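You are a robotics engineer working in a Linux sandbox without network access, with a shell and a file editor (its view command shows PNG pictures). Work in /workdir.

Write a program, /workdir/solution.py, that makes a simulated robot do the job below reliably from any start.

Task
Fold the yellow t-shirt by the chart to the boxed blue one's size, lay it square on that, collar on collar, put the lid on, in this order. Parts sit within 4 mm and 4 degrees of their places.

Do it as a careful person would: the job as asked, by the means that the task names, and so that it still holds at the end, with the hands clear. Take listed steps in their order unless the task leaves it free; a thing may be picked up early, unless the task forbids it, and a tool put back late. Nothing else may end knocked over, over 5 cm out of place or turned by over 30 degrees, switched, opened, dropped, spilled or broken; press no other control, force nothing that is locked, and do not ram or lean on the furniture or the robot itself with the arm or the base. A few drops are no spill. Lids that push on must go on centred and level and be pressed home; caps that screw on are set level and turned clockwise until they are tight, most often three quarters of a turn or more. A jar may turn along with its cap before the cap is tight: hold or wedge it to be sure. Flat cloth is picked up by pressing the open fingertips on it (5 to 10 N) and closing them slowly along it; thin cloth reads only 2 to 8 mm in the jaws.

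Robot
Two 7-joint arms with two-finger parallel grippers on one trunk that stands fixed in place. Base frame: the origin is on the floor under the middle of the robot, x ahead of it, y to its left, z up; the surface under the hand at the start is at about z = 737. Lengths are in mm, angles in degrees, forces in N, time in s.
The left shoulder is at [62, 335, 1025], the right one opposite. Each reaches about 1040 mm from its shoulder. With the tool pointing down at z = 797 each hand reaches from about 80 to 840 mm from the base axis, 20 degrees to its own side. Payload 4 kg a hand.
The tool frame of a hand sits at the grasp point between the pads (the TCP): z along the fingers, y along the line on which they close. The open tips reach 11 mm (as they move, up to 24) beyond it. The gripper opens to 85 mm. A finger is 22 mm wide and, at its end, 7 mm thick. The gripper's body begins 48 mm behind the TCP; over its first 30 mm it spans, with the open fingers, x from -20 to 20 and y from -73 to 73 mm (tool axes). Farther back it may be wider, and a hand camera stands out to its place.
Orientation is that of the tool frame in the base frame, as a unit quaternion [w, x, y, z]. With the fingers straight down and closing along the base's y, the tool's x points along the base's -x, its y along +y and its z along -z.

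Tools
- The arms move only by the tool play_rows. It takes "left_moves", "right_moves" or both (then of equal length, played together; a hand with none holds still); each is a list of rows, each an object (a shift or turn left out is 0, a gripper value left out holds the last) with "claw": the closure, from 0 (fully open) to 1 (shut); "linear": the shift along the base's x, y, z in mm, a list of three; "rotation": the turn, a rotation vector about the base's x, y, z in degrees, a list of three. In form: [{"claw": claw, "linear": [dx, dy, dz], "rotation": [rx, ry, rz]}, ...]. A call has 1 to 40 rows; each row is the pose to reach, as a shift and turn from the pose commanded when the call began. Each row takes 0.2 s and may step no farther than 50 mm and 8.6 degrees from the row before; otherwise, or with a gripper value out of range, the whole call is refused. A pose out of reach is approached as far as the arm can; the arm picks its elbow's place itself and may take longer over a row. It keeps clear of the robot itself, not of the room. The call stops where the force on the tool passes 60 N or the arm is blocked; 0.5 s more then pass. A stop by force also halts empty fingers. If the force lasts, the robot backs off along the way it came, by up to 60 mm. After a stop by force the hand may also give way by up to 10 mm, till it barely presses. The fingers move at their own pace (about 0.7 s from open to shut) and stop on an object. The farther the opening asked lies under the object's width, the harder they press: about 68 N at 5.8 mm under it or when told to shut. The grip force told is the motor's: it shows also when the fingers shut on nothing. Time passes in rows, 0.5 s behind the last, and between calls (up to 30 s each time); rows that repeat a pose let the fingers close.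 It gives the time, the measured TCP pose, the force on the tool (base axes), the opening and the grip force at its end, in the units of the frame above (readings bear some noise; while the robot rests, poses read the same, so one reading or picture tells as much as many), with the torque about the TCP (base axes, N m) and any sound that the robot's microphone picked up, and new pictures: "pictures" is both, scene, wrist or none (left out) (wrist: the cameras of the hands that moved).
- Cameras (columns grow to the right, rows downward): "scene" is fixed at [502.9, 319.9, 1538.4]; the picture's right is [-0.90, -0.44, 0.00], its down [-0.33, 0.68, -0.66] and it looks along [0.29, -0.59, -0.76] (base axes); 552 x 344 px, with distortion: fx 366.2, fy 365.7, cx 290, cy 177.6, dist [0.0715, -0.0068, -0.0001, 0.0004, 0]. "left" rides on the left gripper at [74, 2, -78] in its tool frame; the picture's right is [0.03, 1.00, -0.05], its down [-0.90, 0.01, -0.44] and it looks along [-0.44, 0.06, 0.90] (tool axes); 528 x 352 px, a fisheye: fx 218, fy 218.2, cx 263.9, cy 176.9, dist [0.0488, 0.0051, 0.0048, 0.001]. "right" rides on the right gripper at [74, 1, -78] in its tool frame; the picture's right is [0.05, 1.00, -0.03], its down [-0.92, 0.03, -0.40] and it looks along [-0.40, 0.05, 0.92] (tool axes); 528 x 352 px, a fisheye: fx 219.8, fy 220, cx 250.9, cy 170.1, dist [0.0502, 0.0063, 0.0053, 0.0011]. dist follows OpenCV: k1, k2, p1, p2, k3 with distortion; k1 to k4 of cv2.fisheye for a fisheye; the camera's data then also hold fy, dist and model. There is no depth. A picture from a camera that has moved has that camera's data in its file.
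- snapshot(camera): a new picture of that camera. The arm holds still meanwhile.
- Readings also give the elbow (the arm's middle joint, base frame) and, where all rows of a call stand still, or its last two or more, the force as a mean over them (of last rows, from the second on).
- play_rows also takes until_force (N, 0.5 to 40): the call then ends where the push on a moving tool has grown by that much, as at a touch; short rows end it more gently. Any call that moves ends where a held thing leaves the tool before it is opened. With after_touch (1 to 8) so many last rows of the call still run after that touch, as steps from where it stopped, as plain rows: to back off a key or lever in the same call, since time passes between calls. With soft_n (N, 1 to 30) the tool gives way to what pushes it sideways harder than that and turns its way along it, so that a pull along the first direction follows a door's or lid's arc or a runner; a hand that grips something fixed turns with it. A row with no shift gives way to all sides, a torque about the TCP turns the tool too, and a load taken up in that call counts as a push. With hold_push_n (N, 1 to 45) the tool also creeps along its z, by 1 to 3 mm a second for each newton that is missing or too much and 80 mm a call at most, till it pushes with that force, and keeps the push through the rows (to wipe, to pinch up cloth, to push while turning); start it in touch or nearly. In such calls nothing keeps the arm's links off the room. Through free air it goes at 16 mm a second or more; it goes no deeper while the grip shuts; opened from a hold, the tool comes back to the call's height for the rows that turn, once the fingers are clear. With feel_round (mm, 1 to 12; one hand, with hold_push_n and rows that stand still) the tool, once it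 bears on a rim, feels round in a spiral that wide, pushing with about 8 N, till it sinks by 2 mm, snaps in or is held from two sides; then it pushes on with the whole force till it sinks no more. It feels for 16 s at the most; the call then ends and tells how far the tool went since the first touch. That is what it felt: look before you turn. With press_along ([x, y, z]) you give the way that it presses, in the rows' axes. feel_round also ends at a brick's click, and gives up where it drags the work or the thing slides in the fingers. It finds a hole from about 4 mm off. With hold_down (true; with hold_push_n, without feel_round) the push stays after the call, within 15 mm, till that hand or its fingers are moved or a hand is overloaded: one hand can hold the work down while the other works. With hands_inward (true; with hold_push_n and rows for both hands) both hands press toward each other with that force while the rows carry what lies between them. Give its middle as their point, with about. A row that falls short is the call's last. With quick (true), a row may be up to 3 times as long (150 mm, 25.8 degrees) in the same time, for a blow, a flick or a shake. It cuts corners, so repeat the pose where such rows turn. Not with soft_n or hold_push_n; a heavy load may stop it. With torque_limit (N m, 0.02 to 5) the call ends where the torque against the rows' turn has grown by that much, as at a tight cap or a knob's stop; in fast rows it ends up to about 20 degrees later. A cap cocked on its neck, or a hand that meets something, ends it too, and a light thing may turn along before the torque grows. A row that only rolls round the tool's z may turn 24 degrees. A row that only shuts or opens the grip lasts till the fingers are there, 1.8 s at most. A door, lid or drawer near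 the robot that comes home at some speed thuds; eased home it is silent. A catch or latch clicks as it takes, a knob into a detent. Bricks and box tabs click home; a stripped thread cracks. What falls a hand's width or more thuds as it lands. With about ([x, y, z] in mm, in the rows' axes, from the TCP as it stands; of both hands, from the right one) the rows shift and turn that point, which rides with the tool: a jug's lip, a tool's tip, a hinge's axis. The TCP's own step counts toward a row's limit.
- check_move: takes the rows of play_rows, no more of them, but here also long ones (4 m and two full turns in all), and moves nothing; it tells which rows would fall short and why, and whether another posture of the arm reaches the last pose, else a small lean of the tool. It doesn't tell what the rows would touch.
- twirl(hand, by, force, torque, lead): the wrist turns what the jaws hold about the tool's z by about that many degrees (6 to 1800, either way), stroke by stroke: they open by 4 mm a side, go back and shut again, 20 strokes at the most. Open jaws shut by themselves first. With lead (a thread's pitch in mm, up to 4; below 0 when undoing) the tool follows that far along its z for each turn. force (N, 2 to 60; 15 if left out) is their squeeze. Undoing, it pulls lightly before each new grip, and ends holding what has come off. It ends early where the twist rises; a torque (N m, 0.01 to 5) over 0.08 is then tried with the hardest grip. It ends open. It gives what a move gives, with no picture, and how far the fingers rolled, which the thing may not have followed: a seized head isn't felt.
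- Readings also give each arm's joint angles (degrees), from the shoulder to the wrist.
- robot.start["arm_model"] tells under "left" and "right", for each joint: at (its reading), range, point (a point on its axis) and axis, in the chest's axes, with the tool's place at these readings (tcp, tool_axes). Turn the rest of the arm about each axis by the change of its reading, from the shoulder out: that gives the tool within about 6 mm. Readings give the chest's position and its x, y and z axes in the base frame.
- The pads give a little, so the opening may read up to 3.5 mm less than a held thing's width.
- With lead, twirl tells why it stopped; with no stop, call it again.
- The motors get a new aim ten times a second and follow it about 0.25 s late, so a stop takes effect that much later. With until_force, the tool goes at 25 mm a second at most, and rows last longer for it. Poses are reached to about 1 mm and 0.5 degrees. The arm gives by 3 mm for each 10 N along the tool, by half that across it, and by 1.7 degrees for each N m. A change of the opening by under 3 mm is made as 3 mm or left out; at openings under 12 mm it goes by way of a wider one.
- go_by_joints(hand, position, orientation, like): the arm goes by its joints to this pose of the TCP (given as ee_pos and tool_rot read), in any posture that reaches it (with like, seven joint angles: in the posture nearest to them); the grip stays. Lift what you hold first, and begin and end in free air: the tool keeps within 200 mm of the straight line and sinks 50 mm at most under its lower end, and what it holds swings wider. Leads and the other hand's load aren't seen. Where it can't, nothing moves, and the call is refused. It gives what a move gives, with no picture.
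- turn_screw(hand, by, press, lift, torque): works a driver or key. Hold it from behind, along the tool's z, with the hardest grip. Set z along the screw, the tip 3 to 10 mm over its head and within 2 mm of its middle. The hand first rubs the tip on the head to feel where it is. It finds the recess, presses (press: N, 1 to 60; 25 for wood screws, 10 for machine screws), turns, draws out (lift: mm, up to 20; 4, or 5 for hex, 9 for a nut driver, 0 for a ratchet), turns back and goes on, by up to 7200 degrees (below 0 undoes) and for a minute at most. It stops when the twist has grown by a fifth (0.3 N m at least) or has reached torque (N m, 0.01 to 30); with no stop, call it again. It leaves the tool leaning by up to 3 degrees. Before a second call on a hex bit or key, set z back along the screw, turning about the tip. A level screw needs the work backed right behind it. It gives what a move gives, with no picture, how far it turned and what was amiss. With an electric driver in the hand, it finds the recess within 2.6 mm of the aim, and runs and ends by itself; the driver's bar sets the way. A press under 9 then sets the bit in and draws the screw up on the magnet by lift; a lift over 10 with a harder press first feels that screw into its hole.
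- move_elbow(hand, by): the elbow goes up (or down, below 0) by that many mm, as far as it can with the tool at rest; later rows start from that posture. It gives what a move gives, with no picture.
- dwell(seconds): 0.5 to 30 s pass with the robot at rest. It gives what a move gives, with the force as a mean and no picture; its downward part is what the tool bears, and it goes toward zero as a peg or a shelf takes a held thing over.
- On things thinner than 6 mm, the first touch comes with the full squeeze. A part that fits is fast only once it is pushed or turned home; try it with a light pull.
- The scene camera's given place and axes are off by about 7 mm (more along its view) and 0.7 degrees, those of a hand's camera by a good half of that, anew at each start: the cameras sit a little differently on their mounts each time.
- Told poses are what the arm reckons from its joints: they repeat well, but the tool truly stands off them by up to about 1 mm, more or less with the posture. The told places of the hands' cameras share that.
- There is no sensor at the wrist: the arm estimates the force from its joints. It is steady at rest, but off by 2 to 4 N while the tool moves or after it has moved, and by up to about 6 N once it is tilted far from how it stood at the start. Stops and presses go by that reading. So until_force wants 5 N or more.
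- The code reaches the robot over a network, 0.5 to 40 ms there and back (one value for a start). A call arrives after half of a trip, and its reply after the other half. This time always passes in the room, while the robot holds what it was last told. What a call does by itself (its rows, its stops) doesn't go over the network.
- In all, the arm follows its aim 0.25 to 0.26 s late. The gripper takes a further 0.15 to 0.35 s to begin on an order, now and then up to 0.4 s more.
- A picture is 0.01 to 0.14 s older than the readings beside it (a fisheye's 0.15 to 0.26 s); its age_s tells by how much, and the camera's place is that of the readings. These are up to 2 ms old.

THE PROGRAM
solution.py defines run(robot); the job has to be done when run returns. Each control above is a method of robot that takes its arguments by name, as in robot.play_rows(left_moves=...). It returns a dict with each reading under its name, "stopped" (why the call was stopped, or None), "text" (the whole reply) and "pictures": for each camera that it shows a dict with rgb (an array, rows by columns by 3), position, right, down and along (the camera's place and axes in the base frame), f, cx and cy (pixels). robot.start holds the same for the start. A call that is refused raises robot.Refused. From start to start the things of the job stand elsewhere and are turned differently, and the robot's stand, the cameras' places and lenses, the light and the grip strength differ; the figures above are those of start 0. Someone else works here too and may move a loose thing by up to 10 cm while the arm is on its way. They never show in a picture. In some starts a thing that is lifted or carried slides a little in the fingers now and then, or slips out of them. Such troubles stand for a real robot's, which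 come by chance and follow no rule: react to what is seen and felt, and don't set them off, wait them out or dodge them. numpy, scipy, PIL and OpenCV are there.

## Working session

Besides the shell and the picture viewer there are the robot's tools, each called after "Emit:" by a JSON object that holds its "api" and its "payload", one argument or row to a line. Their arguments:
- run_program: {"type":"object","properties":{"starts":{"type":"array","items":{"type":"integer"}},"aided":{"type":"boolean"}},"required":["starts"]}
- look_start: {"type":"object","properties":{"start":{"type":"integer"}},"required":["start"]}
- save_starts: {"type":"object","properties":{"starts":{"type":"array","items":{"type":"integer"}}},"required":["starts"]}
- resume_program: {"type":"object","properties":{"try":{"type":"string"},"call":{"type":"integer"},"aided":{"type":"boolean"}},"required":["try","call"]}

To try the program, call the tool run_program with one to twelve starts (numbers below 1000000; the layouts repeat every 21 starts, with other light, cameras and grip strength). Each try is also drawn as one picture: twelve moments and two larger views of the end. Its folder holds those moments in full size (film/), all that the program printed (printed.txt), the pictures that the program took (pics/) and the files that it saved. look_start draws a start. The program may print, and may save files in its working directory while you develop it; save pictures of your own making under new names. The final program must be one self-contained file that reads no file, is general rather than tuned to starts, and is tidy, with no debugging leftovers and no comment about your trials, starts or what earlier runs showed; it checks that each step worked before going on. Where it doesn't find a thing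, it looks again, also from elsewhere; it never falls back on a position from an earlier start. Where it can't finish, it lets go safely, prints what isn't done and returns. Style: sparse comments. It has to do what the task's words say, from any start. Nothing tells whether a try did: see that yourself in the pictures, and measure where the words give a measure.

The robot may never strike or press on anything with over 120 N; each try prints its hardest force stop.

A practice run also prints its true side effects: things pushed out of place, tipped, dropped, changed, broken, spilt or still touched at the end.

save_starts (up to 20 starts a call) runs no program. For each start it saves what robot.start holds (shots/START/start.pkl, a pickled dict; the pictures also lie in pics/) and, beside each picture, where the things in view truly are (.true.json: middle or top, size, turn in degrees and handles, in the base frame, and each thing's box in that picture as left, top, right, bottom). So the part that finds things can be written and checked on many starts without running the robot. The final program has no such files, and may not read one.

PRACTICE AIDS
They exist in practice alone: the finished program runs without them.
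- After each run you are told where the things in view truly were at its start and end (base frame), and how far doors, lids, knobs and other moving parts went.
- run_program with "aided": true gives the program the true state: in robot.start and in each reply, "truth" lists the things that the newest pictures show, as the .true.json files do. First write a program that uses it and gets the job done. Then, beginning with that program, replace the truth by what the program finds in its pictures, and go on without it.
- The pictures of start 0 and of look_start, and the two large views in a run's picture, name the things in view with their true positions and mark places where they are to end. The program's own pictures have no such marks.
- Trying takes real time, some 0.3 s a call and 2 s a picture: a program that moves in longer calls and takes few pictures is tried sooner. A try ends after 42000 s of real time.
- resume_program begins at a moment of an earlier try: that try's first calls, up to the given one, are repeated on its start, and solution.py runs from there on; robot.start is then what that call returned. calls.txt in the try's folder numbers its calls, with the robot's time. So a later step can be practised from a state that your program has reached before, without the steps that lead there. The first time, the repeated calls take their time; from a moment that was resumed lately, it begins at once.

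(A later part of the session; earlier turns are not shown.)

```bash
cd /workdir && ls && cat src/mk.sh && cat src/a_base.py
```

```text
__pycache__
dev
pics
runs
shots
solution.py
src
start0
tmp
#!/bin/bash
cd /workdir/src; cat a_base.py b_see.py c_job.py > core.py; cat core.py "$@" > ../solution.py; python3 -m py_compile ../solution.py
"""Fold the yellow t-shirt, lay it on the blue one in the gift box and put the lid on."""
from functools import partial
from itertools import product

import cv2
import numpy as np
from scipy import ndimage
from scipy.optimize import least_squares
from scipy.spatial import cKDTree
from scipy.spatial.transform import Rotation as Rot

UP = np.array([0.0, 0.0, 1.0])
SIDE = {"left": 1, "right": -1}
OTHER = {"left": "right", "right": "left"}
SHOULDER = {hand: np.array([60.0, 330.0 * s, 1025.0]) for hand, s in SIDE.items()}
UPPER_ARM, FOREARM, WRIST_TO_TIP, WRIST_REACH = 421.0, 314.0, 334.0, 712.0
ROUGH_TABLE_Z = 737.0
PILE_HEIGHT, RIM_HEIGHT, LID_HEIGHT = 26.0, 41.0, 75.0
BOX_INSIDE = (201.0, 177.0)
OVERHANG = 45.0
LAY_SHIFT = 12.0


class Trouble(Exception):
    """A step that could not be done."""


# ---------------------------------------------------------------- geometry

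def unit(v):
    return np.asarray(v, float) / np.linalg.norm(v)


def heading(yaw):
    return np.array([np.cos(np.radians(yaw)), np.sin(np.radians(yaw)), 0.0])


def azimuth(v):
    return np.degrees(np.arctan2(v[1], v[0]))


def wrap(angle, period=360.0):
    return (angle + period / 2) % period - period / 2


def at(p, z):
    return np.array([p[0], p[1], z], float)


class Frame:
    """A place on a level plane, with u along its yaw and v to the left of that."""

    def __init__(self, origin, yaw=0.0):
        self.origin, self.yaw = np.array(origin, float), float(yaw)
        self.u, self.v = heading(yaw), heading(yaw + 90)

    def __call__(self, u=0.0, v=0.0, height=0.0):
        return self.origin + np.multiply.outer(u, self.u) + np.multiply.outer(v, self.v) + height * UP

    def local(self, p):
        return np.stack([(p - self.origin) @ self.u, (p - self.origin) @ self.v], -1)

    def moved(self, u=0.0, v=0.0, turn=0.0, height=0.0):
        return Frame(self(u, v, height), self.yaw + turn)

    def near(self, other, shift, turn):
        return np.linalg.norm(self.local(other.origin)) < shift and abs(wrap(self.yaw - other.yaw, 180)) < turn


def tool(yaw, pitch=0.0, roll=0.0):
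    """Fingers down, camera toward yaw; pitch swings the tips toward yaw, roll toward yaw + 90."""
    angles = np.stack(np.broadcast_arrays(yaw, roll, -pitch), -1)
    return Rot.from_euler("ZXY", angles, degrees=True) * Rot.from_euler("x", 180, degrees=True)


def tip_reach(opening):
    return np.sqrt(57.0 ** 2 - (opening / 2 - 6) ** 2) - 32.7


def tips_at(p, R, opening=0.0):
    """TCP pose that puts the middle of the fingertips at p."""
    return p - R.apply([0, 0, tip_reach(opening)]), R


def tips_of(p, R):
    return p + R.apply([0, 0, tip_reach(0)])


def tips_on(p, R, opening=0.0):
    """TCP pose that puts the fingertips over p with their lowest edge at its height."""
    x, y, _ = R.as_matrix().T
    return tips_at(p + (11 * abs(x[2]) + (opening / 2 + 7) * abs(y[2])) * UP, R, opening)


def arc(point, yaw, tilts, steps):
    """Poses along point(0 to pi), tilted as given for the start, the middle and the end."""
    return [tips_on(point(s * np.pi), tool(yaw, *(np.interp(s, (0, 0.5, 1), t) for t in np.transpose(tilts))))
            for s in np.linspace(0, 1, steps + 1)]


# ---------------------------------------------------------------- arms

def arm_balls(hand, tip, R):
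    """For each tool rotation in R: balls that cover the arm, and a cost for stretching the elbow or the wrist."""
    x, _, z = R.as_matrix().transpose(2, 0, 1)
    wrist = tip - WRIST_TO_TIP * z
    span = np.linalg.norm(wrist - SHOULDER[hand], axis=1, keepdims=True)
    line = (wrist - SHOULDER[hand]) / span
    along = np.minimum((span ** 2 + UPPER_ARM ** 2 - FOREARM ** 2) / (2 * span), UPPER_ARM)
    up = UP - line * line[:, 2:]
    up /= np.linalg.norm(up, axis=1, keepdims=True)
    elbow = SHOULDER[hand] + along * line + np.sqrt(UPPER_ARM ** 2 - along ** 2) * up
    parts = ((20, 0, 20), (100, 0, 48), (160, -12, 52), (220, 0, 46), (280, 0, 48), (102, 78, 28), (225, 60, 42))
    balls = [(tip - back * z + out * x, radius) for back, out, radius in parts]
    balls += [(wrist + s * (elbow - wrist), 52) for s in np.linspace(0, 1, 6)]
    bend = np.degrees((np.cross(z, wrist - elbow) * np.cross(line, up)).sum(1) / FOREARM)
    strain = ((span[:, 0] - WRIST_REACH).clip(0) / 6) ** 2 + ((18 - bend).clip(0) / 14) ** 2
    return np.stack([c for c, _ in balls], 1), np.array([r for _, r in balls]), strain


def best_tilts(wishes, free_roll=False, rise=50):
    """For hand -> (tip, yaw, pitch, roll): the nearest tilts that are in reach with the arms apart, and their cost."""
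    options = {}
    for hand, (tip, yaw, pitch, roll) in wishes.items():
        rolls = range(-40, 41, 8) if free_roll else [roll]
        tilts = np.array([(p, r) for p in range(-32, 57, 4) for r in rolls], float)
        R = tool(yaw, *tilts.T)
        centres, radii, strain = arm_balls(hand, tip, R)
        cost = (((tilts - (pitch, roll)) / 40) ** 2).sum(1) + np.maximum(strain, arm_balls(hand, tip + rise * UP, R)[2])
        keep = np.argsort(cost)[:120]
        options[hand] = tilts[keep], centres[keep], cost[keep]
        if len(wishes) == 1:
            return {hand: tilts[keep[0]]}, cost.min()
    (tilts_l, balls_l, cost_l), (tilts_r, balls_r, cost_r) = options["left"], options["right"]
    gap = np.linalg.norm(balls_l[:, None, :, None] - balls_r[None, :, None], axis=-1) - radii[:, None] - radii
    cost = cost_l[:, None] + cost_r + (np.maximum(35 - gap.min((2, 3)), 0) / 10) ** 2
    i, j = np.unravel_index(cost.argmin(), cost.shape)
    return {"left": tilts_l[i], "right": tilts_r[j]}, cost[i, j]


def forward(model, joints):
    R, t, points = np.eye(3), np.zeros(3), []
    for angle, zero, point, axis in zip(joints, model["at"], model["point"], model["axis"]):
        points.append(R @ point + t)
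        turn = cv2.Rodrigues(np.radians(angle - zero) * np.array(axis))[0]
        R, t = R @ turn, t + R @ (point - turn @ point)
    return R @ model["tcp"] + t, R @ np.array(model["tool_axes"]).T, points


class Arms:
    """Moves the hands through absolute poses and keeps the latest readings."""

    def __init__(self, robot):
        self.robot, self.now = robot, dict(robot.start)
        self.aim = {hand: self.pose(hand) for hand in SIDE}
        self.camera_error = {hand: np.zeros(3) for hand in SIDE}

    def call(self, name, **args):
        reply = getattr(self.robot, name)(**args)
        self.now.update(reply)
        return reply

    def pose(self, hand):
        return np.array(self.now[hand + "_ee_pos"], float), Rot.from_quat(np.roll(self.now[hand + "_tool_rot"], -1))

    def opening(self, hand):
        return self.now[hand + "_opening"]

    def push(self, hand):
        return self.now[hand + "_ft_force"][2]

    def move(self, paths, step=45.0, **options):
        """paths: hand -> [(position, rotation[, opening])], played together; None keeps the value before.

        Returns why the move stopped early, or None."""
        rows = {hand: [self.aim[hand]] for hand in paths}
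        for k in range(max(map(len, paths.values()))):
            legs = {}
            for hand, path in paths.items():
                (p0, R0), (p, R, *grip) = rows[hand][-1][:2], path[min(k, len(path) - 1)]
                shift = np.zeros(3) if p is None else p - p0
                turn = np.zeros(3) if R is None else (R * R0.inv()).as_rotvec(degrees=True)
                legs[hand] = p0, R0, shift, turn, grip
            count = max(max(np.linalg.norm(leg[2]) / step, np.linalg.norm(leg[3]) / 8) for leg in legs.values())
            for s in np.linspace(0, 1, int(count) + 2)[1:]:
                for hand, (p0, R0, shift, turn, grip) in legs.items():
                    rows[hand].append((p0 + s * shift, Rot.from_rotvec(s * turn, degrees=True) * R0, *grip))
        stopped = None
        for first in range(0, max(map(len, rows.values())) - 1, 40):
            parts = {hand: rows[hand][first:first + 41] for hand in paths}
            moves = {hand + "_moves": [self.row(part[0], *pose) for pose in part[1:]] for hand, part in parts.items()}
            stopped = self.call("play_rows", **moves, **options)["stopped"]
            self.aim.update({hand: part[-1][:2] for hand, part in parts.items()})
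            if not stopped and any(np.linalg.norm(self.pose(hand)[0] - self.aim[hand][0]) > 12 for hand in paths):
                stopped = "a hand fell short"
            if stopped:
                self.aim.update({hand: self.pose(hand) for hand in paths})
                break
        return stopped

    def go(self, paths, step=45.0):
        stopped = self.move(paths, step)
        if stopped:
            raise Trouble(stopped)

    @staticmethod
    def row(start, p, R, opening=None):
        row = {"linear": (p - start[0]).tolist(), "rotation": (R * start[1].inv()).as_rotvec(degrees=True).tolist()}
        if opening is not None:
            row["claw"] = float(np.clip(1 - opening / 85, 0, 1))
        return row

    def swing(self, hand, p, yaw):
        """Path to p with the camera toward yaw, turning the way that unwinds the wrist."""
        p0, R0 = self.aim[hand]
        wound = azimuth(p0 - SHOULDER[hand]) - SIDE[hand] * self.now[hand + "_joint angles"][6]
        yaw0 = wound + wrap(azimuth(R0.apply([0, 1, 0])) + 90 - wound)
        return [(p0 + s * (p - p0), tool(yaw0 + s * (yaw - yaw0))) for s in (1 / 3, 2 / 3, 1)]

    def is_twisted(self, hand):
        joints = self.now[hand + "_joint angles"]
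        return joints[5] < 0 or abs(joints[4]) > 100

    def go_elbow_up(self, hand, p, R):
        model, chest = self.robot.start["arm_model"][hand], np.array(self.now["chest position"])
        line = unit(p - R.apply([0, 0, WRIST_TO_TIP - tip_reach(0)]) - SHOULDER[hand])
        normal = Rot.from_rotvec(-SIDE[hand] * np.radians(10) * line).apply(unit(np.cross(UP, line)))

        def error(joints):
            tcp, axes, points = forward(model, joints)
            return np.r_[tcp + chest - p, 100 * (axes - R.as_matrix()).ravel(), 0.3 * (points[3] - points[1]) @ normal]

        bounds = [-175, -126, -175, 2, -175, 0, -270], [175, 126, 175, 145, 175, 117, 270]
        fits = [least_squares(error, [-SIDE[hand] * azimuth(line), 45, 0, 80, 0, 60, roll], bounds=bounds, max_nfev=60)
                for roll in (-90, 90)]
        like = wrap(min(fits, key=lambda fit: fit.cost).x)
        self.call("go_by_joints", hand=hand, position=p.tolist(), orientation=np.roll(R.as_quat(), 1).tolist(),
                  like=like.tolist())
        self.aim[hand] = self.pose(hand)

    def pictures(self, *cameras):
        self.call("dwell", seconds=0.5)
        return [self.picture(camera, self.call("snapshot", camera=camera)) for camera in cameras]

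    def picture(self, camera, reply):
        data = reply["pictures"][camera]
        if camera not in SIDE:
            return Picture(data)
        p, R = self.pose(camera)
        position = data["position"] - R.apply(self.camera_error[camera])
        return Picture({**data, "position": position}, (p, R, self.opening(camera)))
```

```bash
cd /workdir && cat src/b_see.py
```

```text
# ---------------------------------------------------------------- pictures

class Picture:
    """A camera's picture and data; `clear` marks the pixels that its own gripper does not hide."""

    def __init__(self, data, gripper=None):
        self.data, self.rgb = data, np.asarray(data["rgb"], np.float32)
        self.position = np.array(data["position"], float)
        self.axes = np.array([data["right"], data["down"], data["along"]], float)
        self.clear = np.ones(self.rgb.shape[:2], np.uint8)
        if gripper:
            self.hide(*gripper)
            rows, columns = np.indices(self.clear.shape)
            off_axis = np.hypot(rows - data["cy"], columns - data["cx"]) / self.clear.shape[1]
            # The dark grey gripper sets the white balance.
            grey = self.rgb[ndimage.binary_erosion(self.clear == 0, iterations=6) & (off_axis < 0.39)]
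            grey = grey[grey.sum(1) <= np.median(grey.sum(1))].mean(0) + 6
            self.rgb = self.rgb * (grey.mean() / grey)
            self.clear[off_axis > 0.48] = 0

    def hide(self, p, R, opening):
        gap = opening / 2
        blocks = ((13, gap - 4, gap + 10, -24, tip_reach(opening)), (18, gap - 4, gap + 24, -42, -24),
                  (22, 0, 70, -70, -50))
        for half_x, y0, y1, z0, z1 in blocks:
            block = np.mgrid[-half_x:half_x:4j, y0:y1:4j, z0:z1:4j].reshape(3, -1).T
            for side in (1, -1):
                outline = cv2.convexHull(self.project(p + R.apply(block * (1, side, 1))).astype(np.int32))
                cv2.fillConvexPoly(self.clear, outline, 0)

    def project(self, points):
        x, y, z = np.moveaxis((points - self.position) @ self.axes.T, -1, 0)
        k = self.data["dist"]
        if self.data["model"] == "fisheye":
            r = np.hypot(x, y) + 1e-9
            angle = np.arctan2(r, z)
            scale = angle * np.polyval([*k[::-1], 1], angle ** 2) / r
            x, y = x * scale, y * scale
        else:
            x, y = x / np.maximum(z, 1), y / np.maximum(z, 1)
            r2 = np.minimum(x * x + y * y, 4)
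            scale = 1 + r2 * (k[0] + r2 * (k[1] + r2 * k[4]))
            x, y = (x * scale + 2 * k[2] * x * y + k[3] * (r2 + 2 * x * x),
                    y * scale + 2 * k[3] * x * y + k[2] * (r2 + 2 * y * y))
        return np.stack([self.data["f"] * x + self.data["cx"], self.data["fy"] * y + self.data["cy"]], -1)


class Colours:
    """What a picture shows at a 2D array of points, as log colour ratios."""

    def __init__(self, picture, points):
        pixels = np.clip(picture.project(points), -9, 9999).astype(np.float32)
        self.rgb = cv2.remap(picture.rgb, pixels, None, cv2.INTER_LINEAR)
        r, g, b = np.moveaxis(np.log(self.rgb + 10), -1, 0)
        self.light, self.blueness, self.pinkness = g, b - r, (np.minimum(r, b + 0.1) - g).clip(0)
        self.yellow = (np.minimum(r, g) - b > 0.3) & (r - g < 0.45) & (self.rgb[..., 1] > 35)
        self.pink = (self.pinkness > 0.15) & (self.rgb[..., 0] > 50)
        self.seen = (cv2.remap(picture.clear, pixels, None, cv2.INTER_NEAREST) > 0) | self.yellow | self.pink


class TopView(Colours):
    """A picture redrawn as seen from above on a frame's plane; rows go along u, columns along v."""

    def __init__(self, picture, frame, radius, res):
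        self.picture, self.frame, self.res = picture, frame, res
        steps = np.arange(-(radius // res), radius // res + 1) * res
        self.u, self.v = np.meshgrid(steps, steps, indexing="ij")
        self.points = frame(self.u, self.v)
        super().__init__(picture, self.points)

    def depth(self, mask):
        return ndimage.distance_transform_edt(mask) * self.res

    def blob(self, mask):
        """The largest patch of the mask, without holes."""
        labels, count = ndimage.label(ndimage.binary_opening(ndimage.binary_closing(mask, iterations=2), iterations=2))
        if not count:
            return labels > 0
        return ndimage.binary_fill_holes(labels == 1 + np.bincount(labels.ravel())[1:].argmax())

    def match(self, image, shape, yaws):
        """Where the pattern shape(u, v) best fits the image."""
        best = -np.inf, None
        for yaw in yaws:
            kernel = shape(*np.moveaxis(Frame(self.frame.origin, yaw).local(self.points), -1, 0)).astype(np.float32)
            margin = min(min(i.min(), len(kernel) - 1 - i.max()) for i in np.nonzero(kernel))
            kernel = kernel[margin:len(kernel) - margin, margin:len(kernel) - margin] / kernel[kernel > 0].sum()
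            score = cv2.filter2D(image.astype(np.float32), -1, kernel, borderType=cv2.BORDER_CONSTANT)
            if score.max() > best[0]:
                best = score.max(), Frame(self.points.reshape(-1, 3)[score.argmax()], yaw)
        return best[1]


# Half of a flat t-shirt's outline, from the middle of the hem: hem corner, armpit, cuff, cuff, collar.
HALF_SHIRT = np.array([(0, 136), (209, 136), (192, 174), (268, 219), (361, 46)], float)
SHIRT = np.vstack([HALF_SHIRT, (350, 0), HALF_SHIRT[::-1] * (1, -1)])
SHIRT_MARKS = np.array([HALF_SHIRT[0], 0.3 * HALF_SHIRT[2] + 0.7 * HALF_SHIRT[3], HALF_SHIRT[4]])
SHIRT_MIDDLE = 180.0


def along_outline(corners, step=2.0):
    sides = zip(corners, np.roll(corners, -1, 0))
    return np.vstack([np.linspace(a, b, int(np.linalg.norm(b - a) / step) + 1, endpoint=False) for a, b in sides])


def inside(corners, u, v):
    result = np.zeros(np.shape(u), bool)
    for (u0, v0), (u1, v1) in zip(corners, np.roll(corners, -1, 0)):
        if v0 != v1:
            result ^= ((v0 > v) != (v1 > v)) & (u < u0 + (v - v0) * (u1 - u0) / (v1 - v0))
    return result


class Cloth:
    """The yellow cloth as one picture shows it."""

    def __init__(self, picture, frame, radius=380):
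        self.picture = picture
        self.view = view = TopView(picture, frame, radius, 2.0)
        self.mask = view.blob(view.yellow)
        self.area = self.mask.sum() * view.res ** 2
        border = self.mask & ~ndimage.binary_erosion(self.mask)
        in_sight = border & ndimage.binary_erosion(view.seen, iterations=2)
        self.whole = in_sight.sum() > 0.9 * border.sum()
        self.points, self.outline = view.points[self.mask], view.points[in_sight]

    def gap(self, points):
        """How far each point lies from the cloth."""
        return cKDTree(self.points[:, :2]).query(points[..., :2])[0]

    def room(self, points):
        """How far each point lies from the box and the lid."""
        pink = self.view.points[ndimage.binary_opening(self.view.pink)]
        return cKDTree(pink[:, :2]).query(points[..., :2])[0]

    def has_moved(self, picture):
        points = Cloth(picture, self.view.frame).points
        rays = picture.position - points
        gaps = self.gap(np.array([points + height * rays / rays[:, 2:] for height in (-10, 0, 10, 20, 30)]))
        return (gaps.min(0) > 12).sum() > 200

    def fit_shirt(self, expected=None):
        """The frame at the hem's middle and the scale of the flat shirt that fits most of the outline."""
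        guesses = [expected] if expected else []
        view = TopView(self.picture, self.view.frame, 420, 7.0)
        evidence = view.yellow - 0.2 * view.seen
        for first in range(-80, 80, 20):
            middle = view.match(evidence, lambda u, v: inside(SHIRT, u + SHIRT_MIDDLE, v), range(first, first + 20, 5))
            guesses.append(middle.moved(-SHIRT_MIDDLE))
        model, outline = cKDTree(along_outline(SHIRT, 1.0)), self.outline[::3]

        def error(x, guess):
            return np.r_[model.query(guess.moved(*x[:3]).local(outline) / (1 + x[3] / 100))[0], [x[3] / 3] * 20]

        fits = []
        for guess in guesses:
            x = np.zeros(4)
            for spread in (12, 6, 3):
                fit = least_squares(error, x, args=(guess,), loss="arctan", f_scale=spread, x_scale=10, max_nfev=30)
                x = fit.x
            fits.append((fit.cost - len(outline) * (guess is expected), guess.moved(*x[:3]), 1 + x[3] / 100))
        return min(fits, key=lambda fit: fit[0])[1:]

    def fit_rectangle(self):
        return fit_rectangle(self.outline, self.view.frame.yaw)


def beyond(frame, size, points):
    """How far each point lies outside a rectangle."""
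    return (np.abs(frame.local(points)) - np.asarray(size) / 2).max(-1)


def fit_rectangle(outline, yaw):
    """The frame, turned near yaw, and the length and width of the rectangle that fits an outline."""
    centre, _, angle = cv2.minAreaRect(outline[:, :2].astype(np.float32))
    guess = Frame(at(centre, outline[0, 2]), yaw + wrap(angle - yaw, 90))
    x = np.r_[0, 0, 0, np.ptp(guess.local(outline), axis=0) - 6]
    x = least_squares(lambda x: beyond(guess.moved(*x[:3]), x[3:], outline), x, loss="cauchy", f_scale=4).x
    return guess.moved(*x[:3]), x[3:] + 2


def fit_edges(picture, frame, size, spots):
    """Fit the four lines of a rectangle's sides to where pink begins on the way outward.

    Returns the frame, the size and the share of the spots along the sides that agree."""
    spots, size = np.r_[-spots, spots], np.array(size, float)
    for reach in (18, 6, 4):
        across = np.arange(-reach - 4, reach + 4.1, 0.5)
        rows, offsets = [], []
        for k in range(4):
            side, half = frame.moved(turn=90 * k), size[k % 2] / 2
            strips = [Colours(picture, side(*np.meshgrid(half + across, spots + d))) for d in (-3, -1, 1, 3)]
            pinkness = np.mean([strip.pinkness for strip in strips], 0)
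            step = ndimage.gaussian_filter1d(pinkness, 2.5, axis=1, order=1)[:, 8:-8]
            for spot, line, seen in zip(spots, step, strips[1].seen):
                i = line.argmax()
                if line[i] > 0.005 and seen[i + 2:i + 15].all():
                    rows.append([*heading(90 * k)[:2], -np.radians(spot), (1 - k % 2) / 2, k % 2 / 2])
                    offsets.append(across[i + 8])
        if len(rows) < len(spots):
            return frame, size, 0.0
        rows = np.array(rows)
        fit = least_squares(lambda x: np.r_[rows @ x - offsets, x / 100], np.zeros(5), loss="soft_l1", f_scale=0.5)
        frame, size = frame.moved(*fit.x[:3]), size + fit.x[3:]
    return frame, size, (np.abs(fit.fun[:-5]) < 1.5).sum() / (4 * len(spots))


def search(view, evidence, shape):
    """The rough frame of a pattern that is symmetric in u and v."""
    coarse = TopView(view.picture, view.frame, 480, 6.0)
    evidence = cv2.resize(evidence.astype(np.float32), coarse.u.shape, interpolation=cv2.INTER_AREA)
    return coarse.match(evidence, lambda u, v: shape(np.abs(u), np.abs(v)), range(-90, 90, 4))


def lengthwise(frame, size, yaw):
    """The frame turned along the longer side, the way nearer to yaw."""
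    return Frame(frame.origin, yaw + wrap(frame.yaw + 90 * np.argmax(size) - yaw, 180))


def find_box(picture, frame):
    """The frame of the box's rim, or None."""
    def rim(u, v):
        out = np.maximum(u - 103, v - 91)
        return (1 - (out / 11) ** 2).clip(0) - 0.2 * (out < -15)

    view = TopView(picture, frame, 482, 2.0)
    ridge = ndimage.white_tophat(ndimage.gaussian_filter(view.pinkness, 0.7), 7) * (view.rgb[..., 0] > 40)
    guess = search(view, ((ridge - 0.04) / 0.08).clip(0, 1), rim)
    box, size, support = fit_edges(picture, guess, BOX_INSIDE, np.arange(16, 73, 8))
    if support > 0.55 and np.abs(np.sort(size)[::-1] / BOX_INSIDE - 1).max() < 0.16:
        return lengthwise(box, size, frame.yaw)
    return None


def fit_ribbon(picture, guess):
    cross, widths, support = fit_edges(picture, guess, (16, 16), np.arange(40, 89, 6))
    return cross if support > 0.4 and np.abs(widths - 16).max() < 6 else None


def find_lid(picture, frame):
    """The frame of the ribbon's cross on the lid, or None."""
    def top(u, v):
        out, ribbon = np.maximum(u - 110, v - 98), np.minimum(u, v) < 8
        return (out < 0) * (1 - 5.0 * ribbon)

    view = TopView(picture, frame, 482, 2.0)
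    lid = fit_ribbon(picture, search(view, view.pink, top))
    if not lid:
        return None
    strip = np.meshgrid(np.arange(30.0, 150), (-60, -40, -20, 20, 40, 60))
    runs = [np.cumprod(Colours(picture, lid.moved(turn=90 * k)(*strip)).pink.mean(0) > 0.4).sum() for k in range(4)]
    return lengthwise(lid, np.minimum(runs[:2], runs[2:]), frame.yaw)


def find_pile(picture, box):
    """The blue shirt's frame, with u toward its collar, and its size; None if the box shows none."""
    view = TopView(picture, box.moved(height=PILE_HEIGHT - RIM_HEIGHT - 5), 120, 1.5)
    within = beyond(view.frame, (204, 180), view.points) < 0
    blueness = ndimage.gaussian_filter(view.blueness, 1)
    paper, blue = np.percentile(blueness[within], (12, 65))
    if blue - paper < 0.12:
        return None
    mask = view.blob(within & (blueness > (paper + blue) / 2))
    pile, size = fit_rectangle(view.points[mask & ~ndimage.binary_erosion(mask)], box.yaw)
    u, v = np.moveaxis(pile.local(view.points), -1, 0)
    seams = ndimage.black_tophat(ndimage.gaussian_filter(view.light, 1), 15)
    far, near = (seams[(view.depth(mask) > 12) & (np.abs(v) < 45) & (s * u > 30)].mean() for s in (1, -1))
    return pile.moved(turn=180 * (near > 1.3 * far)), size


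def find_edge(picture, frame):
    """A frame on the table's near edge, with u onto the table; looked for on the robot's side of the given frame."""
    best = 0.0, None
    across, along = np.meshgrid(np.arange(-220.0, 60), np.arange(-300.0, 301, 4))
    for turn in np.arange(-14, 14.1, 0.5):
        colours = Colours(picture, frame.moved(turn=turn)(across, along))
        bare = ndimage.binary_erosion(colours.seen & ~colours.yellow & ~colours.pink, np.ones((3, 17)))
        step = ndimage.gaussian_filter1d(colours.blueness, 2, axis=1, order=1)
        score = (np.tanh(step / 0.04) * bare).sum(0) / (bare.sum(0) + 30)
        if score.max() > best[0]:
            best = score.max(), frame.moved(turn=turn).moved(across[0, score.argmax()])
    return best[1] if best[0] > 0.15 else None
```

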